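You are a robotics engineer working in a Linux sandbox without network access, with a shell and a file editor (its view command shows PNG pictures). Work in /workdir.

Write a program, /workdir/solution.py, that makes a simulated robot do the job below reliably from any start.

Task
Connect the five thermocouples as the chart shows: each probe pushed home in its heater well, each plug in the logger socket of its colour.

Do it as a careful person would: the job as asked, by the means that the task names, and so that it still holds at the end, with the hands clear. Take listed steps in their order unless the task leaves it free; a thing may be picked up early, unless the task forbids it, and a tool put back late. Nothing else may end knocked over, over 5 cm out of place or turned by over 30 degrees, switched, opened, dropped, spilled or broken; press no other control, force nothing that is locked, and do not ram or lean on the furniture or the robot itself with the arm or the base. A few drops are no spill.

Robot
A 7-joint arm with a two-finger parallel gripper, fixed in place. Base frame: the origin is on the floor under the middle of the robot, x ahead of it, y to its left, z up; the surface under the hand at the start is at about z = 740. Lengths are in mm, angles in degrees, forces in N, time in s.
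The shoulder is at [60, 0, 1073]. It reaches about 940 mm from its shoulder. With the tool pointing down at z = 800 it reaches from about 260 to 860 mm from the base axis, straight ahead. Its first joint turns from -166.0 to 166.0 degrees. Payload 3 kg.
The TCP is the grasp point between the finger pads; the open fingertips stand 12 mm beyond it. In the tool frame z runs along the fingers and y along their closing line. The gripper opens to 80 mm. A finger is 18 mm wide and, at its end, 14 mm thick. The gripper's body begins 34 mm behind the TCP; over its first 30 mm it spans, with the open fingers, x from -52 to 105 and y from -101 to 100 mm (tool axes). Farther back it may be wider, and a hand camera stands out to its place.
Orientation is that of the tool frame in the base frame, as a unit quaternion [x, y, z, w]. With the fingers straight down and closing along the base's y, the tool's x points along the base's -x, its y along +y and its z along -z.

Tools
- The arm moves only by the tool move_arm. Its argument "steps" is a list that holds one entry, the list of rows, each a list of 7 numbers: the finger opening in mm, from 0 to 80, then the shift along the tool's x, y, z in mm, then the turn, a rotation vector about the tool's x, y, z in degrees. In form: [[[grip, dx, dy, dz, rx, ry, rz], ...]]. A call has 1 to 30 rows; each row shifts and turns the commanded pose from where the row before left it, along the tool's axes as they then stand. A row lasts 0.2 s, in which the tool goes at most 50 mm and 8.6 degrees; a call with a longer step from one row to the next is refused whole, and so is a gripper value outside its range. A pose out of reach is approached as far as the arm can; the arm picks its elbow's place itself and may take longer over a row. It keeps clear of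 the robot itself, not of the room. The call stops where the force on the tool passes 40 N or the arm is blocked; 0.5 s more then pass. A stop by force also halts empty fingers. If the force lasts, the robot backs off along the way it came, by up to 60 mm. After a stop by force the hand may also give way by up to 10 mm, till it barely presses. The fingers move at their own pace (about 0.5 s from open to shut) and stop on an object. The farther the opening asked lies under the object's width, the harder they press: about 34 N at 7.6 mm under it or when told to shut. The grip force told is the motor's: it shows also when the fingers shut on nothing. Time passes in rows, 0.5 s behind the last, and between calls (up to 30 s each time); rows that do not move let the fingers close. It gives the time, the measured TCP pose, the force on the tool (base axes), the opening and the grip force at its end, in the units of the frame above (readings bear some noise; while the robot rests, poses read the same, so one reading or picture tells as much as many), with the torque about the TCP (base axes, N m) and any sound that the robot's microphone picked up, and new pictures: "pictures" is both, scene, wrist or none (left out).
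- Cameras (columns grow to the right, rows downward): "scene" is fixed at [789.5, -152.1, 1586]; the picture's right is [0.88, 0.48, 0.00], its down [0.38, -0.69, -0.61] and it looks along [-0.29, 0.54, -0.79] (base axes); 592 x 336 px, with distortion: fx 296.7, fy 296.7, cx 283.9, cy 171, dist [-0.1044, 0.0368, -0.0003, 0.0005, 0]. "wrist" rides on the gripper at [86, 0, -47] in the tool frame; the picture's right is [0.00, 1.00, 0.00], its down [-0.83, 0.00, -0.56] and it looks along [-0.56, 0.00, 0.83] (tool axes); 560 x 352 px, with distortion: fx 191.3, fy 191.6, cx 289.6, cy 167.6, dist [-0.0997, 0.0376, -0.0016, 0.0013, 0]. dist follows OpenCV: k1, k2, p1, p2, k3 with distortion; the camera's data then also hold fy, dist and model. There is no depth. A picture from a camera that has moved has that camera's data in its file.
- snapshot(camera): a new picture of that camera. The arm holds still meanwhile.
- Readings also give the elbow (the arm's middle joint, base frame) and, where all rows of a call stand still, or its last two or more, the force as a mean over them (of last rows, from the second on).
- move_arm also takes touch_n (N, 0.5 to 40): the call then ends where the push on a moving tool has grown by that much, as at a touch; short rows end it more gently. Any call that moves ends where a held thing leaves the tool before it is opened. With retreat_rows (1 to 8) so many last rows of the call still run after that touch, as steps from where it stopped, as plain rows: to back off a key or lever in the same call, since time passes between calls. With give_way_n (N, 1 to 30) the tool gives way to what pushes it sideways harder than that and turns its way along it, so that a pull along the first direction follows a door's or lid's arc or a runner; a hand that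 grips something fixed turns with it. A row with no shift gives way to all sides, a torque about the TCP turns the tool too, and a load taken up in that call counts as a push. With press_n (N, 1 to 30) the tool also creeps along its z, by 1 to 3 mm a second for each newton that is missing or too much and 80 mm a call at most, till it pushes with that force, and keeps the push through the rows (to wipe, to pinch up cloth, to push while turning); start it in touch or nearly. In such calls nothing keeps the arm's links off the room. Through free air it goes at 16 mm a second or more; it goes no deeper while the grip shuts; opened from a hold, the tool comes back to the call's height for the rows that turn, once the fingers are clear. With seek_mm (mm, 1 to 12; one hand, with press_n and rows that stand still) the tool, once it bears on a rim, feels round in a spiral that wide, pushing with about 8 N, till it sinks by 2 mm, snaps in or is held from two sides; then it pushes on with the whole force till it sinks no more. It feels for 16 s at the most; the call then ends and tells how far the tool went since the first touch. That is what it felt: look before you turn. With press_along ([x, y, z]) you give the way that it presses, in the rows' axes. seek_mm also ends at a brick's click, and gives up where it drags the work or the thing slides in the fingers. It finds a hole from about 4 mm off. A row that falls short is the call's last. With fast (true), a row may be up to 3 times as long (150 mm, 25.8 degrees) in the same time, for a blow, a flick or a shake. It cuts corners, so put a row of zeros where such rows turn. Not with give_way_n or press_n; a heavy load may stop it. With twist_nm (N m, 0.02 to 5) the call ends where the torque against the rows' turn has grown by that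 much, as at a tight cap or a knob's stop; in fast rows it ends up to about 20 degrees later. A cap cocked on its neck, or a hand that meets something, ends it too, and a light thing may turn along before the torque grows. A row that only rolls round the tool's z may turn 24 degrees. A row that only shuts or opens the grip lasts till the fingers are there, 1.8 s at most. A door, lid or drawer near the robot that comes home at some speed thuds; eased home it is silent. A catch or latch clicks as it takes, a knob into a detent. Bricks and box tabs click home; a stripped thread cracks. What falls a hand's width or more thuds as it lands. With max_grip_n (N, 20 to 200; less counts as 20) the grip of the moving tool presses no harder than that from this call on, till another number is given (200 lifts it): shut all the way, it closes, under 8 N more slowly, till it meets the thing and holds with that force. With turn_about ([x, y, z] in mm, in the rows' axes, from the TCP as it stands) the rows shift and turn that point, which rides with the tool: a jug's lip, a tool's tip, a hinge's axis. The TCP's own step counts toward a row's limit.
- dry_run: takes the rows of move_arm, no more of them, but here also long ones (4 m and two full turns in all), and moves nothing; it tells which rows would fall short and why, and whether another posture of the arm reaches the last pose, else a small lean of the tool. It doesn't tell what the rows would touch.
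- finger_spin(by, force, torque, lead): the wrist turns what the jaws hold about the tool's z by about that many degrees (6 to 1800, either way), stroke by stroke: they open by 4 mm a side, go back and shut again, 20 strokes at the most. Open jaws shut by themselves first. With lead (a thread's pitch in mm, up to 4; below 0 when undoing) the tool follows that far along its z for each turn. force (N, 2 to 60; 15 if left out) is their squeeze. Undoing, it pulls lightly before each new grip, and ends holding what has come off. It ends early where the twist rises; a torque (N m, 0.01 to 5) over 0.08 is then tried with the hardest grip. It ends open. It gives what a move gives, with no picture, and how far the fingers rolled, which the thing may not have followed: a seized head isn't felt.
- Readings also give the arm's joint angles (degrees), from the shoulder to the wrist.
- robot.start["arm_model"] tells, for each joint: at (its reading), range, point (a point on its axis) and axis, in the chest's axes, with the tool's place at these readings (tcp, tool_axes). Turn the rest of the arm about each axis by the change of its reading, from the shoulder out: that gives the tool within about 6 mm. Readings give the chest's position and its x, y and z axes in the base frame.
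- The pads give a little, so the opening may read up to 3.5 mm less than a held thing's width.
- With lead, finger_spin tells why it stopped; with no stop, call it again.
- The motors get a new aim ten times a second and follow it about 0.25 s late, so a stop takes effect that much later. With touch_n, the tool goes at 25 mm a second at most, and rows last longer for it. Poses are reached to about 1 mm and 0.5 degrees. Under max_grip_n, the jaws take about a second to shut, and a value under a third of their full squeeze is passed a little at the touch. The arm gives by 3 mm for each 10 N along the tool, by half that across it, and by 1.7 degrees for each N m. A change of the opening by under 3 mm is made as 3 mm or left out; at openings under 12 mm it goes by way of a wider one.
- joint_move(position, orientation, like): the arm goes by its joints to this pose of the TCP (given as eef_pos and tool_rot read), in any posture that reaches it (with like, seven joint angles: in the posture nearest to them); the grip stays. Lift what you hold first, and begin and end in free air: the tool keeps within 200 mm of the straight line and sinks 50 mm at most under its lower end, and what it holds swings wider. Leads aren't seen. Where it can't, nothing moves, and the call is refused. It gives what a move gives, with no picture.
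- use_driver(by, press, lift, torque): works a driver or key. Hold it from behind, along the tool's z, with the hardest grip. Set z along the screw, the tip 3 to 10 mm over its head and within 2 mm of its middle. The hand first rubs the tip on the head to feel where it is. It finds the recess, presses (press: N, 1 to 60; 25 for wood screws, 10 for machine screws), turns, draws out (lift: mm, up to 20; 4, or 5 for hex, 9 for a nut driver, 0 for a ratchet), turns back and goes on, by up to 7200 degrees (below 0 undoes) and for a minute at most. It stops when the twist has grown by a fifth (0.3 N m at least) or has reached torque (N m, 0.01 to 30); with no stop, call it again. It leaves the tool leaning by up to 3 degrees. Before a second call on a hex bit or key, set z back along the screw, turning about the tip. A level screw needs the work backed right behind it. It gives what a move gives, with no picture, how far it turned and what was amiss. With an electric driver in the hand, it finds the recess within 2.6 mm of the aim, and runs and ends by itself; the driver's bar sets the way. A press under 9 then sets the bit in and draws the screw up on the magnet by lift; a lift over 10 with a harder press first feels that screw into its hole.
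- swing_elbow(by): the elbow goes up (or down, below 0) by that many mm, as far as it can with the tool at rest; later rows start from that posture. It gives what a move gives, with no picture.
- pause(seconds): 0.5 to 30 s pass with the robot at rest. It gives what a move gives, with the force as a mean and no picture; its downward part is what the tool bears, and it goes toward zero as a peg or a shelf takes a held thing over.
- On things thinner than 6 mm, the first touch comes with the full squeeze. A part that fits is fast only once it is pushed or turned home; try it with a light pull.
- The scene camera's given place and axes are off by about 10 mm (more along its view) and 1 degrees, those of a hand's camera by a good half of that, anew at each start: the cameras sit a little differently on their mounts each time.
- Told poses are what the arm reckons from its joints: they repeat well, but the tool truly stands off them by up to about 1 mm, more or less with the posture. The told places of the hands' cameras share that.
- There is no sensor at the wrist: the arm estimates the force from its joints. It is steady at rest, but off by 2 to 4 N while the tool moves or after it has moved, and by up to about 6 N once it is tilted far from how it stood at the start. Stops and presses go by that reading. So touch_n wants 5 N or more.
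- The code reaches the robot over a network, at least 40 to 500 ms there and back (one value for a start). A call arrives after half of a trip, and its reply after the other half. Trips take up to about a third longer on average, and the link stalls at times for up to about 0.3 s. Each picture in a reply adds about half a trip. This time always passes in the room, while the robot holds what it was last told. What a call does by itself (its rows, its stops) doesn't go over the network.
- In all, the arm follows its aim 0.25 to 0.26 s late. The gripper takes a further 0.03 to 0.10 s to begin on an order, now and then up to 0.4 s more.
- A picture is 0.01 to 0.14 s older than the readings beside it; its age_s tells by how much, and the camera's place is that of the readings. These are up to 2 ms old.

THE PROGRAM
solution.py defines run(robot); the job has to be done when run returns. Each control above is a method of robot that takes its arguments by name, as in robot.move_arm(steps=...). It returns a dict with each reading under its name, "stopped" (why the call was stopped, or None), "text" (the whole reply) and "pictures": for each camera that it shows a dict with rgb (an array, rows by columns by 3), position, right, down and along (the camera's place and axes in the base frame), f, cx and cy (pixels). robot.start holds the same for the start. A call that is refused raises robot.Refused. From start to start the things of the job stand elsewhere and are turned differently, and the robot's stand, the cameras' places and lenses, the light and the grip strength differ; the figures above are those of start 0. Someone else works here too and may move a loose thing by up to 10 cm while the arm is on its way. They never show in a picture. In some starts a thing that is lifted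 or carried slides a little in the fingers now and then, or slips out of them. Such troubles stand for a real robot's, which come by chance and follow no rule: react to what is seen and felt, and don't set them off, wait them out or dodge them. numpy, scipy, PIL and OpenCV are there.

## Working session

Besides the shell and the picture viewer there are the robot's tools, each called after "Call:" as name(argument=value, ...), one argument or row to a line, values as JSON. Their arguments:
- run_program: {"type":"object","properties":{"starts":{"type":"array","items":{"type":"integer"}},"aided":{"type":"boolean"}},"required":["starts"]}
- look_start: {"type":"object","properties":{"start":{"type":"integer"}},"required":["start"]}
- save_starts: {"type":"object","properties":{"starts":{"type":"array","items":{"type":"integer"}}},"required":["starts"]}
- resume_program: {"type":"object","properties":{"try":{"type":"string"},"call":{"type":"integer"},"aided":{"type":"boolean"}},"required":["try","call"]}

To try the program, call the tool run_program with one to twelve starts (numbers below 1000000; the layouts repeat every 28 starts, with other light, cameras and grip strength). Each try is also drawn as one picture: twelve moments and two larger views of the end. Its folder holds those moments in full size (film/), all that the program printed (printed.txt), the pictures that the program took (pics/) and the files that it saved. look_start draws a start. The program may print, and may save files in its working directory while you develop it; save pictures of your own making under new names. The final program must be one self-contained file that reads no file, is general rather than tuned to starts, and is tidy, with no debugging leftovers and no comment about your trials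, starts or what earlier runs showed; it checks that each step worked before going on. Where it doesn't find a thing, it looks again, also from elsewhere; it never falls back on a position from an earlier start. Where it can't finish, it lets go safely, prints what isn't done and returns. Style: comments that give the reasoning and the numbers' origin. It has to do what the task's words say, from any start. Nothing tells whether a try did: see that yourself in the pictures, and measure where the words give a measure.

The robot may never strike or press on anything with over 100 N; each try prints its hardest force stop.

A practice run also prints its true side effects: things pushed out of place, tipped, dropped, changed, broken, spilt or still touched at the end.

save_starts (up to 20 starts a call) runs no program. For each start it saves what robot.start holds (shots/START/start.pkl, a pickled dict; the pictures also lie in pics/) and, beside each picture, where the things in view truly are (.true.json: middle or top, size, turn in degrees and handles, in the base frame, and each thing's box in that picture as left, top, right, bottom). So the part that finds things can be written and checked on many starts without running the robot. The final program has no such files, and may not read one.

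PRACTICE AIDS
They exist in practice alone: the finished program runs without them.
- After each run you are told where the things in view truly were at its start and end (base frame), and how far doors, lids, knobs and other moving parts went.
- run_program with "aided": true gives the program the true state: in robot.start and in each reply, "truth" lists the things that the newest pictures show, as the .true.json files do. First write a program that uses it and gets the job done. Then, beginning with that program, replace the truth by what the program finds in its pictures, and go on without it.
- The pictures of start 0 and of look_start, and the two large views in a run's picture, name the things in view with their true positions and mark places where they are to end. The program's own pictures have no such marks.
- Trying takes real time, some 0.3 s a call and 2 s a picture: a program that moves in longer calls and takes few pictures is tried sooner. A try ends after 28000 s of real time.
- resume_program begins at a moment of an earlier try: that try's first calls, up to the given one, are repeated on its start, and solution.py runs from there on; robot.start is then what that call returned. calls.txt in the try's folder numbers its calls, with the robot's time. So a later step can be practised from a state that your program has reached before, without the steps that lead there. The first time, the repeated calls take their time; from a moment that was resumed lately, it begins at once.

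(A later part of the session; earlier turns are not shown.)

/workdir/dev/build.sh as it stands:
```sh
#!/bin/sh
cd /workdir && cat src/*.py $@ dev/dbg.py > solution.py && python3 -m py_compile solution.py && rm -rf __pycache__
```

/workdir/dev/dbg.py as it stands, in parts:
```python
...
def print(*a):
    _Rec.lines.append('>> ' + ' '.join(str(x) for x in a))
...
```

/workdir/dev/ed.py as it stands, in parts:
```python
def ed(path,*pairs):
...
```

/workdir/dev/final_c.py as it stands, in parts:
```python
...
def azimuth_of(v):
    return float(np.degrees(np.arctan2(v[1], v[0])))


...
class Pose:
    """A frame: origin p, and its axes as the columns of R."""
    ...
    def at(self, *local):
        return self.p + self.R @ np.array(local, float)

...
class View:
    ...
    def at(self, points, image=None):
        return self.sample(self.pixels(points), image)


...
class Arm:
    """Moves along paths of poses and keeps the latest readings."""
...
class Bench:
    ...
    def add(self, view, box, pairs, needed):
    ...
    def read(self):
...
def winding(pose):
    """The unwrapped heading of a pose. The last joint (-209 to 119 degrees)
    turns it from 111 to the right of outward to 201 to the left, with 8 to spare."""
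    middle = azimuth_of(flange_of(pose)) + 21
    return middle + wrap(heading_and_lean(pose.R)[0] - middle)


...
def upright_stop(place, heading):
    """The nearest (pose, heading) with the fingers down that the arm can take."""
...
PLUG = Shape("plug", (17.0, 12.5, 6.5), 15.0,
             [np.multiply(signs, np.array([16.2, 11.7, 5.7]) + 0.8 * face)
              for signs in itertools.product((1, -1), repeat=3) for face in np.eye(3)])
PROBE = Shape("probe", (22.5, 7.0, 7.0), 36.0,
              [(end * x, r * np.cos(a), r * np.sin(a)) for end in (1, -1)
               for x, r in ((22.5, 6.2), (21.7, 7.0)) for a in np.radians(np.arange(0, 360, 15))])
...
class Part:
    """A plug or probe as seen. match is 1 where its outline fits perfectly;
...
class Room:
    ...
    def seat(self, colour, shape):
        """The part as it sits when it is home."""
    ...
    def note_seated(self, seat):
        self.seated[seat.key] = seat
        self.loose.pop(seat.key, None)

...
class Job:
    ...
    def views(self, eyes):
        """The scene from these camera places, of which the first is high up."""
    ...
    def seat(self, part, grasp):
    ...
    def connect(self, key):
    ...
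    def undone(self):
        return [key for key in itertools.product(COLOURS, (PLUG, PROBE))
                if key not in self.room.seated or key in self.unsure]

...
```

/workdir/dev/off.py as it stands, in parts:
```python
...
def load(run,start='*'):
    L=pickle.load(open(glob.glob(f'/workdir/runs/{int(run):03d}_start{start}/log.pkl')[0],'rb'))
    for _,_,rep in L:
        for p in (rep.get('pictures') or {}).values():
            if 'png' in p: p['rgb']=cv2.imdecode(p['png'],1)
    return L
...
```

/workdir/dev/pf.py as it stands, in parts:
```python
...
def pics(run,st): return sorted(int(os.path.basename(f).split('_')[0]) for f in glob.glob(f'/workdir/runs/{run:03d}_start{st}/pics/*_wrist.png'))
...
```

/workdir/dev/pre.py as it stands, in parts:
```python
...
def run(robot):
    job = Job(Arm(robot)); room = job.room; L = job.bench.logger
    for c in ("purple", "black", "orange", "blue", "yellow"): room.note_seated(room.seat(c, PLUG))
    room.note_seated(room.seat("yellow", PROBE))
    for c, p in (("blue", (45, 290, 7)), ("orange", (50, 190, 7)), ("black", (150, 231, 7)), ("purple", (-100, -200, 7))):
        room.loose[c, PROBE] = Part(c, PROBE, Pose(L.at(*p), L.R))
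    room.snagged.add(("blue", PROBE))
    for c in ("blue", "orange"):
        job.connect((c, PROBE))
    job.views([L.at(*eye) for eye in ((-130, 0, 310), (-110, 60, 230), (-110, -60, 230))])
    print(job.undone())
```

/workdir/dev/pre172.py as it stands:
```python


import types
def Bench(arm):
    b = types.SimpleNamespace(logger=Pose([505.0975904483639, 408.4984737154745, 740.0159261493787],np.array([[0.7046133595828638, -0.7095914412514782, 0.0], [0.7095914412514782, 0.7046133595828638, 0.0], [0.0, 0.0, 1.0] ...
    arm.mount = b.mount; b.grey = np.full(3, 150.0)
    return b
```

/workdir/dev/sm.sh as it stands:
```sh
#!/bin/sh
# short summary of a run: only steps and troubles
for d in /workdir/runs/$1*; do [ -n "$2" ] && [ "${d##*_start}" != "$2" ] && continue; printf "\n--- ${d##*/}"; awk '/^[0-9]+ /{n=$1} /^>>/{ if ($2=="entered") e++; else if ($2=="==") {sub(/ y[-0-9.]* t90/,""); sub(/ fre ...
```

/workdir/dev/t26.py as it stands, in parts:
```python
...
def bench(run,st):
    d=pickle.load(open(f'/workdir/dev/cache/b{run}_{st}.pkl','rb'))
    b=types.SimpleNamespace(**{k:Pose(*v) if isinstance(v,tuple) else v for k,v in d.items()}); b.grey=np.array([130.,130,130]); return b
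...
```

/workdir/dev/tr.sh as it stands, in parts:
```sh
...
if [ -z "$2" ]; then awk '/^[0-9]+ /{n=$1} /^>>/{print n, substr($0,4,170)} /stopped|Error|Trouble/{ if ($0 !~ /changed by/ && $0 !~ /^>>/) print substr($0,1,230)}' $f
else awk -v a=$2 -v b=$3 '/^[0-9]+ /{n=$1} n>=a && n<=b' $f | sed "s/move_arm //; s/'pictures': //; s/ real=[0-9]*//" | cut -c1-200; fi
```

```bash
cd /workdir/dev; grep -v ' dry ' ../runs/043_start172/trace.txt | cut -c1-210 | sed 's/real=[0-9]* //; s/q=\[[^]]*\]//' | head -70; cat mp.py
```

```text
1 move_arm n=12 {'pictures': 'wrist'} t=955.8 p=[256.6, 569.3, 1003.7] F=[-1.7, 0.8, 1.1] w=79.6   
2 move_arm n=7 {'pictures': 'wrist'} t=958.3 p=[278.7, 690.9, 942.2] F=[-0.5, 0.7, 0.8] w=79.6   
3 move_arm n=6 {'pictures': 'wrist'} t=960.5 p=[350.0, 593.3, 942.9] F=[-0.7, -0.1, 0.3] w=79.6   
4 move_arm n=11 {'pictures': 'wrist'} t=968.1 p=[432.7, 335.4, 1002.6] F=[0.3, 0.1, 1.1] w=79.6   
5 move_arm n=7 {'pictures': 'wrist'} t=970.5 p=[552.0, 356.1, 943.2] F=[-0.9, 0.6, -0.1] w=79.6   
6 move_arm n=6 {'pictures': 'wrist'} t=972.8 p=[452.6, 427.3, 943.4] F=[-0.5, -0.5, 0.5] w=79.6   
7 move_arm n=8 {'pictures': 'wrist'} t=979.7 p=[532.6, 273.1, 1002.6] F=[-1.6, 0.9, 0.4] w=79.6   
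8 move_arm n=7 {'pictures': 'wrist'} t=982.2 p=[650.9, 295.3, 943.0] F=[-0.3, 0.4, 1.2] w=79.6   
9 move_arm n=5 {'pictures': 'wrist'} t=984.3 p=[553.1, 366.5, 942.7] F=[0.6, 0.3, 0.4] w=79.6   
>> == blue probe [  27. -114.   67.] -152 0.77 free 200.0 T[ 0  2 -1] y164.0 t90
>> shift [ -80. -260.    7.] 0.0 w 14.0
15 move_arm n=9 {'pictures': 'both'} t=993.1 p=[604.8, 346.6, 868.9] F=[-1.2, -0.1, 0.0] w=23.6   
>> hover 0.75 [-0.2 -0.7  0. ] 1.0
16 move_arm n=8 {'touch_n': 12} t=995.8 p=[605.1, 346.4, 832.1] F=[-1.6, -0.3, 1.7] w=23.6   
17 move_arm n=8 {'touch_n': 9} t=998.0 p=[604.1, 347.2, 815.1] F=[-2.2, 0.4, 6.2] w=23.8   
18 move_arm n=1 {} t=1003.7 p=[604.0, 347.5, 815.0] F=[-1.4, 0.6, 6.1] w=13.7   
19 move_arm n=7 {} t=1005.8 p=[603.5, 346.8, 868.0] F=[-1.3, 0.6, -0.2] w=13.4   
>> held T[-1 -1  1] y164.0 t90
20 move_arm n=17 {'pictures': 'both', 'touch_n': 14.0} t=1009.9 p=[610.2, 275.6, 863.7] F=[-5.2, 4.0, -3.5] w=13.4   stopped in row 5: the force on the tool changed by as
>> blue probe: the hand was stopped in row 5: the force on the tool changed by as much as was asked; the commanded pose now lies on the row's line, as far along as the tool got
22 move_arm n=7 {'pictures': 'both', 'touch_n': 14.0} t=1014.9 p=[606.1, 346.3, 847.4] F=[0.5, -0.4, -1.2] w=13.3   
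23 move_arm n=3 {'touch_n': 12} t=1016.3 p=[605.0, 346.9, 833.9] F=[0.1, -1.0, 0.8] w=13.2   
24 move_arm n=8 {'touch_n': 9} t=1018.6 p=[603.0, 347.3, 816.2] F=[-0.1, -0.5, -0.1] w=13.1   
25 move_arm n=1 {} t=1019.7 p=[603.0, 347.3, 816.4] F=[0.1, -0.4, 0.4] w=24.1   
26 move_arm n=7 {'pictures': 'both'} t=1021.8 p=[602.5, 347.0, 871.9] F=[-0.4, 1.1, 0.2] w=24.1   
27 move_arm n=9 {'pictures': 'wrist'} t=1024.5 p=[616.1, 520.2, 1002.2] F=[0.6, -1.3, 0.4] w=79.8   
28 move_arm n=6 {'pictures': 'wrist'} t=1026.6 p=[663.8, 486.8, 942.9] F=[-0.8, -0.4, -0.3] w=79.8   
29 move_arm n=6 {'pictures': 'wrist'} t=1029.0 p=[590.2, 559.9, 943.0] F=[-1.0, 0.4, -0.4] w=79.8   
30 move_arm n=11 {'pictures': 'wrist'} t=1037.5 p=[432.7, 333.4, 1002.2] F=[0.2, 0.1, -0.5] w=79.8   
31 move_arm n=7 {'pictures': 'wrist'} t=1039.9 p=[551.6, 356.9, 943.5] F=[-0.6, -0.8, -0.2] w=79.8   
32 move_arm n=6 {'pictures': 'wrist'} t=1042.1 p=[452.6, 426.5, 942.4] F=[0.6, 2.1, -0.3] w=79.8   
33 move_arm n=6 {'pictures': 'wrist'} t=1050.5 p=[535.0, 438.4, 1002.8] F=[-0.4, 0.3, 0.5] w=79.8   
34 move_arm n=7 {'pictures': 'wrist'} t=1052.9 p=[555.9, 559.6, 943.8] F=[-1.0, 0.3, -0.3] w=79.8   
35 move_arm n=6 {'pictures': 'wrist'} t=1055.1 p=[626.1, 460.2, 942.7] F=[-0.6, 0.1, -0.4] w=79.8   
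36 move_arm n=13 {'pictures': 'wrist'} t=1064.3 p=[275.7, 575.4, 1003.5] F=[0.2, 0.6, 1.0] w=79.8   
37 move_arm n=7 {'pictures': 'wrist'} t=1066.7 p=[296.4, 695.2, 942.9] F=[-0.7, -1.5, 0.6] w=79.8   
38 move_arm n=6 {'pictures': 'wrist'} t=1069.0 p=[366.7, 595.4, 943.8] F=[-0.6, -0.5, -1.9] w=79.8   
39 move_arm n=16 {'pictures': 'wrist'} t=1079.3 p=[673.3, 179.9, 1002.5] F=[-0.6, 0.3, 0.9] w=79.8   
40 move_arm n=7 {'pictures': 'wrist'} t=1081.7 p=[792.5, 202.1, 943.1] F=[-1.3, -0.3, 0.6] w=79.8   
41 move_arm n=6 {'pictures': 'wrist'} t=1083.9 p=[693.4, 271.2, 943.1] F=[-1.1, 0.3, 0.5] w=79.8   
42 move_arm n=19 {'pictures': 'wrist'} t=1095.7 p=[224.4, 750.7, 1003.3] F=[-0.8, -0.3, 0.0] w=79.8   
43 move_arm n=5 {'pictures': 'wrist'} t=1097.8 p=[221.9, 754.1, 943.5] F=[-0.5, -0.1, -0.1] w=79.8   
44 move_arm n=5 {'pictures': 'wrist'} t=1099.8 p=[304.9, 735.5, 942.6] F=[-0.4, -0.4, 1.2] w=79.8   
45 move_arm n=22 {'pictures': 'wrist'} t=1110.1 p=[809.8, 125.2, 1002.4] F=[-0.7, -0.1, 0.0] w=79.8   
46 move_arm n=5 {'pictures': 'wrist'} t=1112.0 p=[822.2, 127.5, 943.4] F=[-1.1, 0.8, 0.5] w=79.8   
47 move_arm n=5 {'pictures': 'wrist'} t=1114.0 p=[802.9, 205.3, 942.5] F=[-1.4, -0.9, 1.0] w=79.8   
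>> orange probe: it is nowhere to be seen
48 move_arm n=1 {} t=1122.8 p=[803.0, 205.2, 942.6] F=[-1.4, -0.9, 1.0] w=79.8   
49 move_arm n=7 {'pictures': 'both'} t=1124.9 p=[802.7, 205.4, 997.8] F=[-0.6, -0.5, -1.5] w=79.8   
50 move_arm n=12 {'pictures': 'wrist'} t=1128.2 p=[431.9, 335.4, 1005.9] F=[-0.8, -1.1, 0.8] w=79.8   
51 move_arm n=7 {'pictures': 'wrist'} t=1130.6 p=[552.9, 356.5, 942.4] F=[0.2, 0.0, -1.3] w=79.8   
52 move_arm n=6 {'pictures': 'wrist'} t=1132.9 p=[452.3, 426.5, 943.3] F=[-0.3, -0.1, 0.7] w=79.8   
>> == orange probe [-15. -97.  20.] -39 0.52 free 200.0 T[ 1 -3 74] y178.0 t90
>> orange probe: there is no way to take it
53 move_arm n=1 {} t=1147.4 p=[452.3, 426.5, 943.4] F=[-0.4, -0.2, 0.6] w=79.8   
54 move_arm n=7 {'pictures': 'both'} t=1149.4 p=[452.4, 426.3, 998.1] F=[-0.5, -0.3, -0.5] w=79.8   
55 move_arm n=5 {'pictures': 'wrist'} t=1151.3 p=[474.3, 377.2, 1003.1] F=[-0.7, -0.2, 0.1] w=79.8   
56 move_arm n=6 {'pictures': 'wrist'} t=1153.5 p=[445.6, 434.1, 923.0] F=[0.6, -0.1, -0.8] w=79.8   
57 move_arm n=6 {'pictures': 'wrist'} t=1155.6 p=[530.9, 349.7, 923.2] F=[-0.8, 0.8, 0.7] w=79.8   
>> [('black', <<run_path>.Shape object at 0x7f4c307e8cd0>), ('orange', <<run_path>.Shape object at 0x7f4c307e8cd0>), ('blue', <<run_path>.Shape object at 0x7f4c307e8cd0>), ('purple', <<run_path>.Shape object at
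from off import *
# mp.py RUN COLS SCALE start:call[s] ...
run,cols,k=sys.argv[1],int(sys.argv[2]),float(sys.argv[3]); ims=[]; Ls={}
for a in sys.argv[4:]:
    st,c=a.split(':'); L=Ls.get(st) or Ls.setdefault(st,pickle.load(open(glob.glob(f'/workdir/runs/{int(run):03d}_start{st}/log.pkl')[0],'rb')))
    cam='scene' if c.endswith('s') else 'wrist'; i=int(c.rstrip('s'))
    while not (L[i][2].get('pictures') or {}).get(cam): i-=1
    im=cv2.imdecode(L[i][2]['pictures'][cam]['png'],1)[...,::-1].copy(); im=cv2.resize(im,(int(560*k),int(352*k)),interpolation=cv2.INTER_CUBIC)
    cv2.putText(im,f'{st}:{i}',(4,16),0,.55,(0,0,255),2); ims.append(im)
    if len(Ls)>2: Ls={st:L}
while len(ims)%cols: ims.append(ims[0]*0)
cv2.imwrite('/workdir/v/a.png',np.vstack([np.hstack(ims[i:i+cols]) for i in range(0,len(ims),cols)]))
```

```bash
cd /workdir/dev; python3 - <<'E'
from pf import *
L=pickle.load(open('/workdir/runs/040_start517/log.pkl','rb'))
idx=[i for i,(n,k,r) in enumerate(L) if (r.get('pictures') or {}).get('wrist')]
P=pics(40,517)
print(len(L),len(idx),len(P)); print(list(zip(idx,P))[:45]); print(idx[-1],P[-1])
C=open('/workdir/runs/040_start517/calls.txt').read().split('\n'); print(len(C),C[:3])
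for i in range(28,50): print(i,L[i][0],{k:v for k,v in L[i][1].items() if k!='steps'},C[i-1])
E
sed -n 215,262p ../runs/042_start172/calls.txt | awk '{printf "%s:%s%s ", $1,$2,($4=="dry_run"?"d":($4=="move_arm"?"":$4))}'
```

```text
277 116 116
[(0, 0), (2, 3), (4, 5), (6, 8), (8, 10), (10, 13), (12, 15), (13, 16), (14, 18), (15, 19), (16, 20), (17, 22), (18, 23), (19, 24), (20, 26), (21, 27), (23, 30), (30, 39), (31, 40), (32, 41), (33, 43), (40, 51), (45, 57), (47, 59), (48, 60), (49, 62), (55, 69), (60, 74), (64, 78), (65, 79), (66, 80), (67, 81), (69, 84), (74, 89), (75, 90), (81, 96), (82, 97), (83, 98), (84, 99), (90, 106), (95, 111), (99, 115), (100, 116), (101, 117), (102, 118)]
276 296
277 ['1 8.2 s dry_run', '2 10.3 s move_arm', '3 11.5 s dry_run']
28 move_arm {'pictures': 'none', 'touch_n': 12} 28 97.6 s move_arm
29 move_arm {'pictures': 'none'} 29 98.5 s move_arm
30 move_arm {'pictures': 'both'} 30 100.5 s move_arm
31 move_arm {'pictures': 'wrist'} 31 103.6 s move_arm
32 move_arm {'pictures': 'wrist'} 32 105.8 s move_arm
33 move_arm {'pictures': 'wrist'} 33 107.8 s move_arm
34 dry_run {} 34 119.2 s dry_run
35 dry_run {} 35 119.3 s dry_run
36 dry_run {} 36 119.4 s dry_run
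37 dry_run {} 37 119.7 s dry_run
38 dry_run {} 38 120.2 s dry_run
39 move_arm {'pictures': 'none'} 39 124.8 s move_arm
40 move_arm {'pictures': 'both'} 40 127.2 s move_arm
41 move_arm {'pictures': 'none', 'touch_n': 12} 41 129.6 s move_arm
42 move_arm {'pictures': 'none', 'touch_n': 9} 42 131.8 s move_arm
43 move_arm {'pictures': 'none'} 43 132.7 s move_arm
44 move_arm {'pictures': 'none'} 44 133.9 s move_arm
45 move_arm {'pictures': 'both'} 45 135.8 s move_arm
46 move_arm {'pictures': 'none'} 46 140.6 s move_arm
47 move_arm {'pictures': 'wrist'} 47 142.7 s move_arm
48 move_arm {'pictures': 'wrist'} 48 144.9 s move_arm
49 move_arm {'pictures': 'wrist'} 49 147.0 s move_arm
215:679.6 216:684.5 217:685.5 218:687.6 219:691.9 220:694.4 221:696.6 222:701.5d 223:707.0 224:709.0 225:711.6 226:713.7 227:714.7 228:716.8 229:732.8 230:739.2 231:742.1 232:743.1 233:745.1 234:747.9 235:750.3 236:752.2 237:757.0d 238:757.3d 239:757.5d 240:757.7d 241:758.3d 242:762.6 243:765.1 244:767.5 245:768.5 246:770.6 247:778.2 248:779.6 249:781.9 250:782.9 251:784.0 252:786.0 253:789.8 254:792.4 255:794.6 256:799.1d 257:803.8 258:804.9 259:807.5 260:809.5 261:810.6 262:812.7 
```

```bash
cd /workdir/dev; sed -i 's/    print(job.undone())/    print([k[0]+k[1].name for k in job.undone()])/' pre.py; sh build.sh dev/pre.py
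```

```text
(no output)
```

Call:
resume_program(
  try="042_start172",
  call=233,
  aided=true,
)

```text
start 172: the program ran to its end; ended at 939 s after 76 calls; force stops 0; side effects: none; picture: runs/044_start172/film.png
truly, at the start (base frame, mm): yellow thermocouple lead middle [834.0, 134.0, 742.0]; thermocouple plug middle [828.0, 270.0, 746.0], turned -7.0 degrees; thermocouple probe middle [872.0, 270.0, 747.0], turned -7.0 degrees; black thermocouple lead middle [364.0, 590.0, 742.0]; thermocouple plug middle [483.0, 656.0, 746.0], turned -52.0 degrees; thermocouple probe middle [460.0, 694.0, 747.0], turned -52.0 degrees; blue thermocouple lead middle [183.0, 630.0, 743.0]; thermocouple plug middle [282.0, 723.0, 746.0], turned -41.0 degrees; thermocouple probe middle [251.0, 755.0, 747.0], turned -37.0 degrees; purple thermocouple lead middle [522.0, 159.0, 740.0]; thermocouple plug middle [624.0, 249.0, 746.0], turned -58.0 degrees; thermocouple probe middle [652.0, 215.0, 747.0], turned -58.0 degrees; orange thermocouple lead middle [211.0, 583.0, 743.0]; thermocouple plug middle [336.0, 644.0, 746.0], turned -57.0 degrees; thermocouple probe middle [311.0, 677.0, 747.0], turned -53.0 degrees
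truly, at the end (base frame, mm): yellow thermocouple lead middle [536.0, 417.0, 815.0]; thermocouple plug middle [432.0, 465.0, 776.0], turned -43.0 degrees; thermocouple probe middle [633.0, 475.0, 837.0], turned 138.0 degrees; black thermocouple lead middle [364.0, 507.0, 748.0]; thermocouple plug middle [465.0, 433.0, 776.0], turned -45.0 degrees; thermocouple probe middle [457.0, 690.0, 747.0], turned -32.0 degrees; blue thermocouple lead middle [505.0, 424.0, 798.0]; thermocouple plug middle [497.0, 400.0, 776.0], turned -47.0 degrees; thermocouple probe middle [664.0, 346.0, 767.0], turned -117.0 degrees; purple thermocouple lead middle [452.0, 249.0, 746.0]; thermocouple plug middle [531.0, 366.0, 776.0], turned -45.0 degrees; thermocouple probe middle [603.0, 257.0, 747.0], turned -84.0 degrees; orange thermocouple lead middle [541.0, 434.0, 828.0]; thermocouple plug middle [564.0, 333.0, 776.0], turned -45.0 degrees; thermocouple probe middle [603.0, 505.0, 837.0], turned -46.0 degrees; wiring chart middle [791.0, 707.0, 873.0], turned -43.0 degrees
>> ['blackprobe', 'blueprobe', 'purpleprobe'] real 535
```

```bash
cd /workdir/dev; grep -v ' dry ' ../runs/044_start172/trace.txt | cut -c1-190 | sed 's/real=[0-9]* //; s/q=\[[^]]*\]//; s/move_arm //' | head -32
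```

```text
1 n=12 {'pictures': 'wrist'} t=748.4 p=[257.3, 571.0, 1003.9] F=[-1.1, -0.1, 0.3] w=79.7   
2 n=7 {'pictures': 'wrist'} t=750.8 p=[278.3, 690.9, 943.2] F=[-0.9, 0.3, -0.8] w=79.7   
3 n=6 {'pictures': 'wrist'} t=753.0 p=[349.6, 592.4, 943.3] F=[-0.9, 0.5, 0.4] w=79.7   
4 n=11 {'pictures': 'wrist'} t=759.5 p=[431.4, 334.5, 1002.5] F=[-1.4, 0.7, -0.6] w=79.7   
5 n=7 {'pictures': 'wrist'} t=761.8 p=[552.5, 357.0, 942.2] F=[-0.7, -0.2, 0.6] w=79.7   
6 n=6 {'pictures': 'wrist'} t=764.2 p=[452.0, 426.8, 942.8] F=[-0.4, 0.0, 0.1] w=79.7   
>> == blue probe [  36. -100.   68.] -154 0.83 free 200.0 T[0 2 0] y161.0 t90
>> shift [ -80. -280.    7.] 0.0 w 14.0
12 n=9 {'pictures': 'both'} t=771.7 p=[602.0, 363.8, 868.8] F=[-1.3, -0.2, 0.0] w=24.0   
>> hover 0.77 [-0.5 -1.   0. ] 0.3
13 n=8 {'touch_n': 12} t=774.3 p=[601.9, 362.7, 832.2] F=[-0.7, -0.6, -0.4] w=24.0   
14 n=8 {'touch_n': 9} t=776.6 p=[602.3, 363.1, 813.2] F=[0.1, -0.7, -0.3] w=24.0   
15 n=1 {} t=777.6 p=[602.3, 363.1, 813.2] F=[0.2, -0.6, -0.4] w=12.5   
16 n=7 {} t=779.4 p=[601.4, 361.8, 868.6] F=[-0.9, 0.0, 0.3] w=0.0   stopped in row 6: the held thing left the tool; the commanded pose is 
>> blue probe: the hand was stopped in row 6: the held thing left the tool; the commanded pose is now the measured one
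17 n=1 {} t=780.5 p=[601.3, 361.9, 868.6] F=[-0.9, 0.0, 0.2] w=12.0   
18 n=7 {'pictures': 'both'} t=782.6 p=[601.2, 361.9, 924.0] F=[-2.0, 0.4, 0.7] w=12.0   
19 n=8 {'pictures': 'wrist'} t=785.1 p=[528.9, 289.3, 1002.5] F=[0.1, 0.6, 1.0] w=80.0   
20 n=7 {'pictures': 'wrist'} t=787.5 p=[649.0, 311.2, 943.0] F=[-1.0, 0.7, 0.0] w=80.0   
21 n=5 {'pictures': 'wrist'} t=789.4 p=[549.3, 382.3, 942.8] F=[-1.8, -0.4, -0.7] w=80.0   
>> == blue probe [  39. -104.   68.] -147 0.82 free 200.0 T[1 2 0] y167.0 t90
>> shift [ -80. -280.    7.] 0.0 w 14.0
27 n=10 {'pictures': 'both'} t=797.2 p=[606.6, 362.6, 869.4] F=[-0.1, -0.7, 0.4] w=24.2   
>> hover 0.76 [-0.3 -0.8  0. ] -0.1
28 n=8 {'touch_n': 12} t=799.8 p=[607.0, 361.3, 831.6] F=[0.4, 1.2, -0.4] w=24.2   
29 n=8 {'touch_n': 9} t=802.1 p=[605.5, 361.9, 814.3] F=[0.0, 1.2, -0.9] w=24.2   
30 n=1 {} t=803.1 p=[605.5, 361.9, 814.3] F=[0.0, 1.2, -0.6] w=12.4   
31 n=7 {} t=805.2 p=[605.5, 362.4, 869.6] F=[-1.5, -0.9, -1.2] w=12.4   
>> held T[-1 -1  1] y168.0 t90
32 n=18 {'pictures': 'both', 'touch_n': 14.0} t=812.3 p=[631.0, 219.1, 866.1] F=[-4.8, 4.0, -1.6] w=12.5   stopped in row 9: the force on t
>> blue probe: the hand was stopped in row 9: the force on the tool changed by as much as was asked; the commanded pose now lies on the row's line, as far along as the tool got
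34 n=12 {'pictures': 'both', 'touch_n': 14.0} t=820.4 p=[607.7, 360.3, 847.2] F=[-0.6, 0.6, -0.2] w=12.4   
```

```bash
cd /workdir/dev; cp pre172.py pre.py; cat >> pre.py <<'E'
def run(robot):
    job = Job(Arm(robot)); room = job.room; L = job.bench.logger
    for c in ("purple", "black", "orange", "blue", "yellow"): room.note_seated(room.seat(c, PLUG))
    room.note_seated(room.seat("yellow", PROBE))
    for c, p in (("blue", (30, -90, 67)), ("orange", (50, 190, 7)), ("black", (150, 231, 7)), ("purple", (-60, -200, 7))):
        room.loose[c, PROBE] = Part(c, PROBE, Pose(L.at(*p), L.R))
    room.origins["blue", PROBE] = L.at(45, 290, 7)
    room.snagged.add(("blue", PROBE))
    for c in ("blue", "orange"):
        job.connect((c, PROBE))
    job.views([L.at(*eye) for eye in ((-130, 0, 310), (-110, 60, 230), (-110, -60, 230))])
    print([k[0]+k[1].name for k in job.undone()])
E
sh build.sh dev/pre.py
```

```text
(no output)
```

Call:
resume_program(
  try="042_start172",
  call=233,
  aided=true,
)

```text
start 172: the program ran to its end; ended at 1143 s after 149 calls; force stops 0; side effects: none; picture: runs/045_start172/film.png
truly, at the start (base frame, mm): yellow thermocouple lead middle [834.0, 134.0, 742.0]; thermocouple plug middle [828.0, 270.0, 746.0], turned -7.0 degrees; thermocouple probe middle [872.0, 270.0, 747.0], turned -7.0 degrees; black thermocouple lead middle [364.0, 590.0, 742.0]; thermocouple plug middle [483.0, 656.0, 746.0], turned -52.0 degrees; thermocouple probe middle [460.0, 694.0, 747.0], turned -52.0 degrees; blue thermocouple lead middle [183.0, 630.0, 743.0]; thermocouple plug middle [282.0, 723.0, 746.0], turned -41.0 degrees; thermocouple probe middle [251.0, 755.0, 747.0], turned -37.0 degrees; purple thermocouple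 lead middle [522.0, 159.0, 740.0]; thermocouple plug middle [624.0, 249.0, 746.0], turned -58.0 degrees; thermocouple probe middle [652.0, 215.0, 747.0], turned -58.0 degrees; orange thermocouple lead middle [211.0, 583.0, 743.0]; thermocouple plug middle [336.0, 644.0, 746.0], turned -57.0 degrees; thermocouple probe middle [311.0, 677.0, 747.0], turned -53.0 degrees
truly, at the end (base frame, mm): yellow thermocouple lead middle [537.0, 417.0, 817.0]; thermocouple plug middle [432.0, 465.0, 776.0], turned -43.0 degrees; thermocouple probe middle [633.0, 475.0, 837.0], turned 138.0 degrees; black thermocouple lead middle [373.0, 515.0, 747.0]; thermocouple plug middle [465.0, 433.0, 776.0], turned -45.0 degrees; thermocouple probe middle [464.0, 698.0, 747.0], turned -28.0 degrees; blue thermocouple lead middle [464.0, 427.0, 803.0]; thermocouple plug middle [497.0, 399.0, 776.0], turned -47.0 degrees; thermocouple probe middle [375.0, 417.0, 747.0], turned -145.0 degrees; purple thermocouple lead middle [452.0, 249.0, 746.0]; thermocouple plug middle [531.0, 366.0, 776.0], turned -45.0 degrees; thermocouple probe middle [603.0, 257.0, 747.0], turned -84.0 degrees; orange thermocouple lead middle [540.0, 433.0, 823.0]; thermocouple plug middle [564.0, 333.0, 776.0], turned -45.0 degrees; thermocouple probe middle [603.0, 505.0, 837.0], turned 105.0 degrees; wiring chart middle [791.0, 707.0, 873.0], turned -43.0 degrees
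>> ['blackprobe', 'blueprobe', 'purpleprobe'] real 989
```

```bash
cd /workdir/dev; sh sm.sh 045
```

```text
--- 045_start172
3 blue probe [36 -100 68] -154 0.84 | 8 shift [-100 260 7] 0 w 14.0
21 blue probe [-106 264 7] -141 0.88 | 30 blue probe: the hand was stopped in row 4: the force on the tool changed by as much as was
40 orange probe [-29 169 7] 87 0.92 | 45 shift [-60 140 7] -150 w 14 | 50 orange probe: there is no free way for the hand
59 orange probe [-31 169 7] 87 0.92 | 64 shift [-60 140 7] -150 w 14 | 69 orange probe: the hand was stopped in row 4: the held thing left the tool; the commanded p
74 orange probe [-30 171 7] 86 0.92 | 79 shift [-60 140 7] -150 w 14 | 84 orange probe: there is no free way for the hand
93 orange probe [-30 171 7] 86 0.92 | 94 nudge [-56 180 16] [71 71 0]
103 orange probe [-12 164 7] 72 0.93 | 108 shift [-120 140 7] -60 w 14.0
121 orange probe [-108 154 7] 39 0.92 free 163 | e4 snap out -0.2 | 149 ['blackprobe', 'blueprobe', 'purpleprobe']
```

```bash
cd /workdir/dev; grep -v ' dry ' ../runs/045_start172/trace.txt | cut -c1-170 | sed 's/real=[0-9]* //; s/q=\[[^]]*\]//; s/move_arm //' | sed -n '20,44p'; rm -f ../v/a.png; python3 mp.py 45 3 0.95 172:2 172:3 172:19 172:20 172:21 172:30 172:30s 172:38 172:40
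```

```text
21 n=6 {'pictures': 'wrist'} t=802.5 p=[268.6, 468.7, 942.7] F=[-0.8, 0.5, -0.8] w=79.8   
>> == blue probe [-106.  264.    7.] -141 0.88 free 200.0 T[0 2 0] y-5.0 t90
23 n=16 {'pictures': 'both'} t=810.3 p=[243.8, 523.5, 810.6] F=[-2.1, -1.5, -2.5] w=22.1   
>> hover 0.9 [-0.8 -0.3 -0. ] 0.5
24 n=8 {'touch_n': 12} t=813.0 p=[241.6, 523.4, 773.8] F=[-0.3, -1.0, -2.4] w=22.1   
25 n=8 {'touch_n': 9} t=815.2 p=[242.7, 522.7, 755.7] F=[-0.9, -2.0, -2.1] w=22.1   
26 n=1 {} t=816.3 p=[242.7, 522.8, 755.9] F=[-1.1, -2.1, -2.0] w=12.7   
27 n=7 {} t=818.4 p=[242.2, 522.6, 810.9] F=[-2.5, -2.1, -2.5] w=12.7   
>> held T[ 0 -1  0] y-2.0 t89
28 n=30 {'touch_n': 14.0} t=837.7 p=[451.9, 385.8, 1026.2] F=[-0.7, 0.0, 0.5] w=12.7   
29 n=18 {'pictures': 'both', 'touch_n': 14.0} t=847.3 p=[617.0, 404.6, 975.7] F=[-8.2, 1.2, -5.2] w=12.7   
>> held T[ 0 -1  0] y20.0 t1
30 n=15 {'pictures': 'both', 'touch_n': 14.0} t=849.4 p=[627.3, 423.0, 968.8] F=[-7.5, 1.7, -4.2] w=12.7   stopped in ro
>> blue probe: the hand was stopped in row 4: the force on the tool changed by as much as was asked; the commanded pose now lies on the row's line, as far along as the to
32 n=30 {'touch_n': 14.0} t=870.1 p=[245.5, 525.3, 917.9] F=[-0.5, -0.6, 0.3] w=12.7   
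33 n=9 {'pictures': 'both', 'touch_n': 14.0} t=876.3 p=[245.1, 525.8, 791.0] F=[-0.7, -2.0, -2.2] w=12.7   
34 n=4 {'touch_n': 12} t=877.9 p=[242.7, 523.1, 775.1] F=[-1.6, -1.4, -1.7] w=12.7   
35 n=8 {'touch_n': 9} t=880.1 p=[243.3, 522.9, 757.9] F=[-2.2, -2.2, 1.7] w=12.7   
36 n=1 {} t=881.2 p=[243.1, 523.1, 757.8] F=[-2.7, -1.7, 1.6] w=22.6   
37 n=7 {'pictures': 'both'} t=883.3 p=[246.1, 561.2, 795.5] F=[-2.0, -1.9, -3.1] w=22.7   
38 n=15 {'pictures': 'wrist'} t=887.2 p=[299.4, 459.7, 1003.2] F=[-1.3, 0.0, -0.5] w=80.0   
39 n=7 {'pictures': 'wrist'} t=889.5 p=[318.9, 579.6, 943.5] F=[-2.6, 1.9, -0.3] w=80.0   
40 n=6 {'pictures': 'wrist'} t=891.8 p=[389.6, 481.2, 942.8] F=[-1.2, 0.6, -0.3] w=80.0   
>> == orange probe [-29. 169.   7.] 87 0.92 free 200.0 T[-1 -2  0] y42.0 t90
>> shift [-60. 140.   7.] -150.0 w 14.0
```

View /workdir/v/a.png

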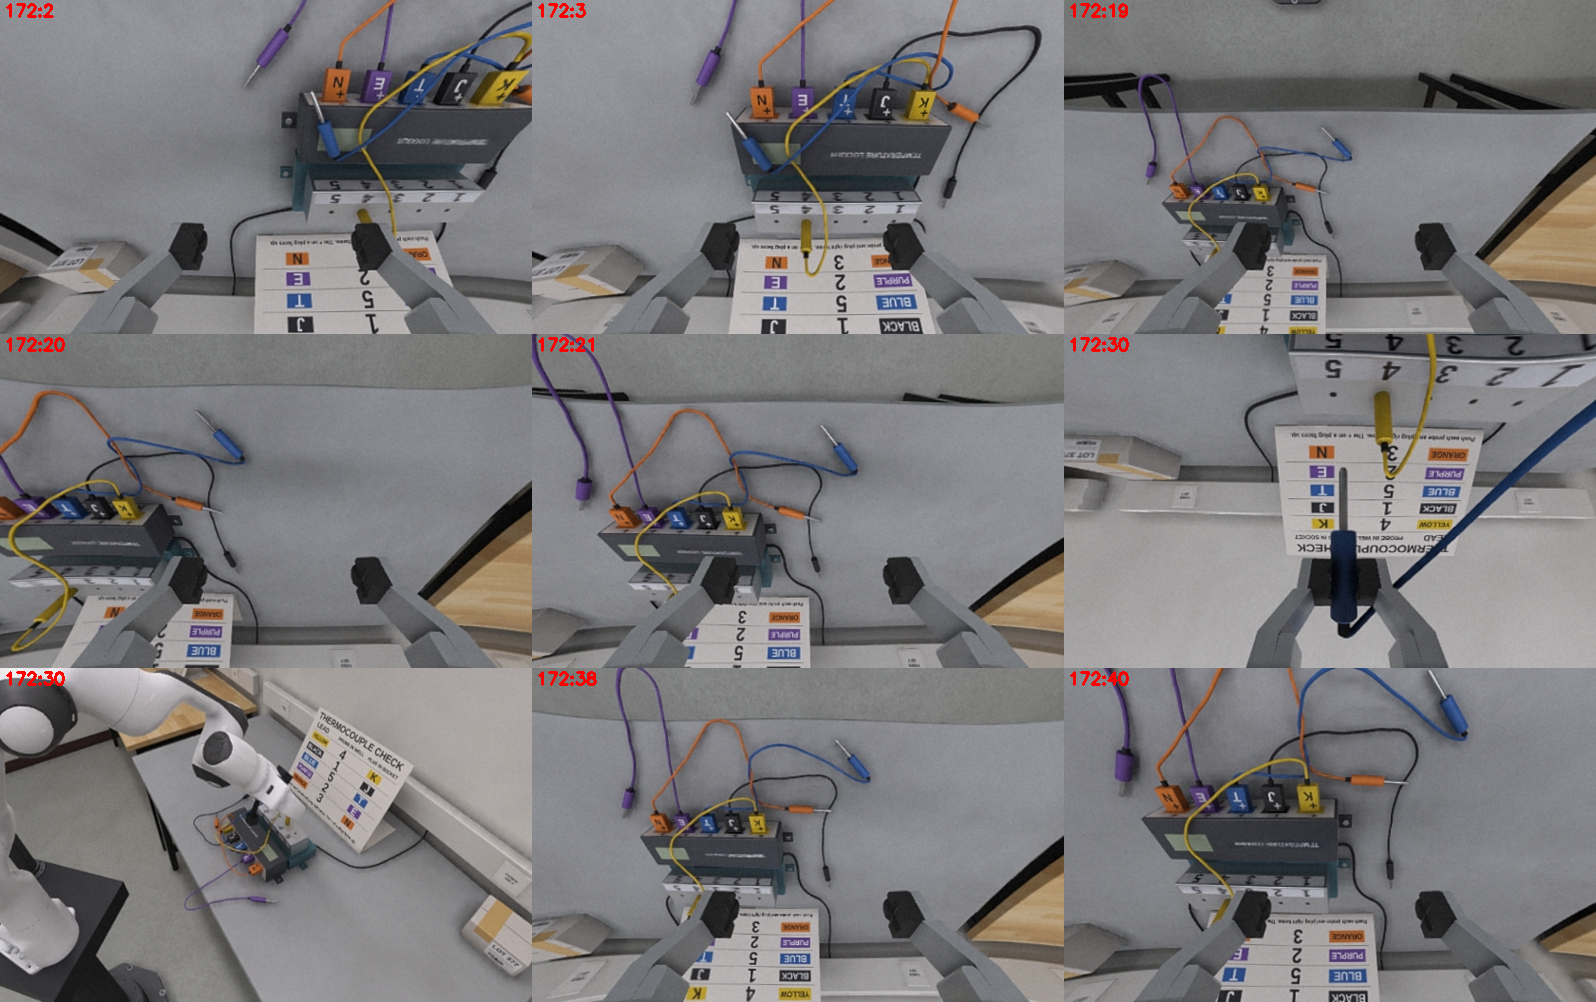

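```bash
cd /workdir/dev; grep -n "TABLE_EDGE =" ../src/*.py; grep -n "def in_reach" -A12 ../src/*.py; grep -n "def upright_stop" -A14 ../src/*.py; python3 - <<'E'
from pf import *
for f in sorted(glob.glob('cache/p*.pkl')):
    d=pickle.load(open(f,'rb')); print(f,d['logger'][0].round(), round(azimuth_of(d['logger'][1][:,0])))
E
```

```text
../src/00_head.py:27:TABLE_EDGE = -180.0                    # the bench top ends this far before the logger
../src/35_room.py:74:def in_reach(pose, spare=20.0):
../src/35_room.py-75-    """The stretched arm gets the wrist joint 715 mm from the shoulder. A hand
../src/35_room.py-76-    that leans far gets any heading, as the forearm then rolls with it."""
../src/35_room.py-77-    flange = flange_of(pose)
../src/35_room.py-78-    along = flange @ pose.z
../src/35_room.py-79-    return (190 < np.hypot(along, np.linalg.norm(flange - along * pose.z) - 88) < 715 - spare
../src/35_room.py-80-            and (winding(pose) > azimuth_of(flange) - 111 or angle_between(pose.z, -UP) > 40))
../src/35_room.py-81-
../src/35_room.py-82-
../src/35_room.py-83-def upright_stop(place, heading):
../src/35_room.py-84-    """The nearest (pose, heading) with the fingers down that the arm can take."""
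../src/35_room.py-85-    outward = azimuth_of(place - SHOULDER)
../src/35_room.py-86-    heading = float(np.clip(heading, outward - 108, outward + 198))
../src/35_room.py:83:def upright_stop(place, heading):
../src/35_room.py-84-    """The nearest (pose, heading) with the fingers down that the arm can take."""
../src/35_room.py-85-    outward = azimuth_of(place - SHOULDER)
../src/35_room.py-86-    heading = float(np.clip(heading, outward - 108, outward + 198))
../src/35_room.py-87-    pose = Pose(place, tool_axes(heading))
../src/35_room.py-88-    while not in_reach(pose) and (pose.p - SHOULDER) @ level(outward) > 400:
../src/35_room.py-89-        pose = pose.shifted(-10 * level(outward))
../src/35_room.py-90-    return pose, heading
../src/35_room.py-91-
../src/35_room.py-92-
cache/p34_108.pkl [400. 373. 740.] 45
cache/p34_114.pkl [543. 374. 740.] 45
cache/p42_172.pkl [505. 408. 740.] 45Traceback (most recent call last):
  File "<stdin>", line 3, in <module>
TypeError: list indices must be integers or slices, not str
```

```bash
cd /workdir/dev; cat ed.py; python3 - <<'E'
from ed import ed
ed('50','''            plug = self.seat(held.colour, PLUG).tail
            low, high = (upright_stop(plug + logger.R @ place, start[1] + share * (winding(before) - start[1]))
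                         for place, share in (((-65, side * 250, 160), 0.35), ((-85, side * 80, 275), 0.7)))
''','''            # One that got caught is first drawn out low, from under the bends of their cables.
            plug = self.seat(held.colour, PLUG).tail
            arc = [(-175, 240, 50), (-180, 110, 210)] if held.key in self.snagged else [(-65, 250, 160), (-85, 80, 275)]
            low, high = (upright_stop(plug + logger.R @ [u, side * v, z], start[1] + share * (winding(before) - start[1]))
                         for (u, v, z), share in zip(arc, (0.35, 0.7)))
''')
E
sed -i 's/for c in ("blue", "orange"):/for c in ("blue", "orange")[:1]:/' pre.py; sh build.sh dev/pre.py
```

```text
def ed(path,*pairs):
    import glob
    p=glob.glob('/workdir/src/'+path+'*')[0] if not path.startswith('/') else path
    s=open(p).read()
    for a,b in zip(pairs[::2],pairs[1::2]):
        assert s.count(a)==1,(s.count(a),a)
        s=s.replace(a,b)
    open(p,'w').write(s)
```

Call:
resume_program(
  try="042_start172",
  call=233,
  aided=true,
)

```text
start 172: the program ran to its end; ended at 927 s after 61 calls; force stops 0; side effects: none; picture: runs/046_start172/film.png
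truly, at the start (base frame, mm): yellow thermocouple lead middle [834.0, 134.0, 742.0]; thermocouple plug middle [828.0, 270.0, 746.0], turned -7.0 degrees; thermocouple probe middle [872.0, 270.0, 747.0], turned -7.0 degrees; black thermocouple lead middle [364.0, 590.0, 742.0]; thermocouple plug middle [483.0, 656.0, 746.0], turned -52.0 degrees; thermocouple probe middle [460.0, 694.0, 747.0], turned -52.0 degrees; blue thermocouple lead middle [183.0, 630.0, 743.0]; thermocouple plug middle [282.0, 723.0, 746.0], turned -41.0 degrees; thermocouple probe middle [251.0, 755.0, 747.0], turned -37.0 degrees; purple thermocouple lead middle [522.0, 159.0, 740.0]; thermocouple plug middle [624.0, 249.0, 746.0], turned -58.0 degrees; thermocouple probe middle [652.0, 215.0, 747.0], turned -58.0 degrees; orange thermocouple lead middle [211.0, 583.0, 743.0]; thermocouple plug middle [336.0, 644.0, 746.0], turned -57.0 degrees; thermocouple probe middle [311.0, 677.0, 747.0], turned -53.0 degrees
truly, at the end (base frame, mm): yellow thermocouple lead middle [541.0, 423.0, 817.0]; thermocouple plug middle [432.0, 465.0, 776.0], turned -43.0 degrees; thermocouple probe middle [633.0, 475.0, 837.0], turned 137.0 degrees; black thermocouple lead middle [364.0, 507.0, 748.0]; thermocouple plug middle [465.0, 433.0, 776.0], turned -45.0 degrees; thermocouple probe middle [457.0, 690.0, 747.0], turned -32.0 degrees; blue thermocouple lead middle [537.0, 426.0, 823.0]; thermocouple plug middle [497.0, 400.0, 776.0], turned -47.0 degrees; thermocouple probe middle [662.0, 445.0, 837.0], turned 46.0 degrees; purple thermocouple lead middle [452.0, 249.0, 746.0]; thermocouple plug middle [531.0, 366.0, 776.0], turned -45.0 degrees; thermocouple probe middle [603.0, 257.0, 747.0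], turned -84.0 degrees; orange thermocouple lead middle [460.0, 383.0, 800.0]; thermocouple plug middle [564.0, 333.0, 776.0], turned -45.0 degrees; thermocouple probe middle [367.0, 497.0, 747.0], turned -163.0 degrees; wiring chart middle [791.0, 707.0, 873.0], turned -43.0 degrees
>> ['blackprobe', 'orangeprobe', 'purpleprobe'] real 436
```

```bash
cd /workdir/dev; sh sm.sh 046; grep -v ' dry ' ../runs/046_start172/trace.txt | cut -c1-170 | sed 's/real=[0-9]* //; s/q=\[[^]]*\]//; s/move_arm //' | sed -n '28,60p'
```

```text
--- 046_start172
3 blue probe [36 -100 68] -154 0.83 | 8 shift [-100 260 7] 0 w 14.0
21 blue probe [-105 263 7] -140 0.88 y21 t86 | 26 shift [-60 320 7] -75 w 14.0
41 blue probe [-70 297 7] -178 0.89 y5 t85 | e1 NOSNAP | 54 pressed 874.8 [1.4 1.4 21.3] | 55 pressed 851.5 [-0.2 0.5 30.2] snap out -0.2 | 61 ['blackprobe', 'orangeprobe', 'purpleprobe']
31 n=1 {} t=822.3 p=[244.9, 515.0, 755.8] F=[-0.6, 1.7, 1.5] w=12.5   
32 n=7 {} t=824.4 p=[244.7, 515.0, 811.0] F=[-0.8, -0.5, 1.3] w=12.5   
>> held T[-1  1  1] y78.0 t84
33 n=21 {'pictures': 'both', 'touch_n': 14.0} t=830.4 p=[233.7, 590.5, 786.6] F=[-1.8, 1.6, 0.2] w=12.6   
34 n=3 {'touch_n': 12} t=831.8 p=[232.7, 591.0, 774.6] F=[-1.4, 2.4, 0.8] w=12.6   
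35 n=8 {'touch_n': 9} t=834.1 p=[233.3, 590.9, 756.3] F=[-0.5, 2.0, 2.1] w=12.6   
36 n=1 {} t=835.1 p=[233.3, 591.3, 756.4] F=[-0.4, 2.4, 2.1] w=23.6   
37 n=7 {'pictures': 'both'} t=837.2 p=[210.2, 586.7, 806.2] F=[0.0, 0.8, 0.4] w=23.6   
38 n=20 {} t=842.1 p=[174.2, 535.3, 1002.7] F=[-1.0, 0.4, 1.0] w=80.0   
39 n=7 {'pictures': 'wrist'} t=844.1 p=[162.5, 518.5, 1003.4] F=[-0.9, 0.8, 0.5] w=80.0   
40 n=7 {'pictures': 'wrist'} t=846.5 p=[183.0, 637.2, 942.2] F=[-1.1, 0.8, 1.0] w=80.0   
41 n=6 {'pictures': 'wrist'} t=848.6 p=[255.2, 539.1, 943.6] F=[-1.7, 0.5, 0.3] w=80.0   
>> == blue probe [-70. 297.   7.] -178 0.89 free 200.0 T[0 0 1] y5.0 t85
43 n=12 {'pictures': 'both'} t=855.3 p=[247.5, 571.6, 810.6] F=[-1.7, -4.0, -2.1] w=28.1   
>> hover 0.9 [-1.3  0.1  0.1] 0.9
44 n=8 {'touch_n': 12} t=857.9 p=[246.8, 571.7, 774.0] F=[-3.5, -3.0, -2.0] w=28.1   
45 n=8 {'touch_n': 9} t=860.1 p=[245.7, 571.3, 755.2] F=[-3.1, -3.7, -0.7] w=28.1   
46 n=1 {} t=861.2 p=[245.8, 571.3, 755.3] F=[-2.9, -3.6, -0.8] w=12.6   
47 n=7 {} t=863.4 p=[246.0, 571.2, 810.4] F=[-2.1, -3.9, -2.3] w=12.6   
>> held T[ 0 -1 -1] y0.0 t85
48 n=30 {'touch_n': 14.0} t=887.0 p=[465.6, 371.0, 981.9] F=[-2.0, 1.2, 0.1] w=12.7   
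49 n=10 {'pictures': 'both', 'touch_n': 14.0} t=894.4 p=[619.4, 405.0, 978.5] F=[-1.8, 1.0, 1.7] w=12.7   
>> held T[ 0 -1  0] y42.0 t4
50 n=15 {'pictures': 'both', 'touch_n': 14.0} t=900.8 p=[660.6, 446.0, 896.1] F=[-2.0, 1.0, 1.7] w=12.7   
51 n=2 {'touch_n': 9} t=902.2 p=[655.2, 440.7, 895.7] F=[-1.5, 1.0, 2.3] w=12.7   
52 n=19 {'touch_n': 8} t=906.0 p=[654.7, 439.4, 879.2] F=[1.0, 1.2, 2.4] w=12.7   stopped in row 16: the force on the t
>> entered 0 0 11.2 [-2.4  0.1  1.6]
53 n=30 {'touch_n': 22.0} t=908.5 p=[655.2, 440.0, 876.4] F=[-0.6, 0.3, 1.3] w=12.7   stopped in row 9: the force on th
>> pushed 22.1 [-1.3  0.6 -0.2] 
54 n=11 {'press_n': 22.0, 'give_way_n': 4, 'press_along': [0.7090186772366613, 0.001554685616356799, 0.705187987902665]} t=911.4 p=[655.6, 440.2, 874.8]
>> pressed 874.8 [ 1.4  1.4 21.3] 
55 n=11 {'press_n': 30.0, 'give_way_n': 4, 'press_along': [0.7129115301450393, -0.00015002010269377086, 0.7012539680317161]} t=914.2 p=[656.0, 440.6, 85
>> pressed 851.5 [-0.2  0.5 30.2] snap
```

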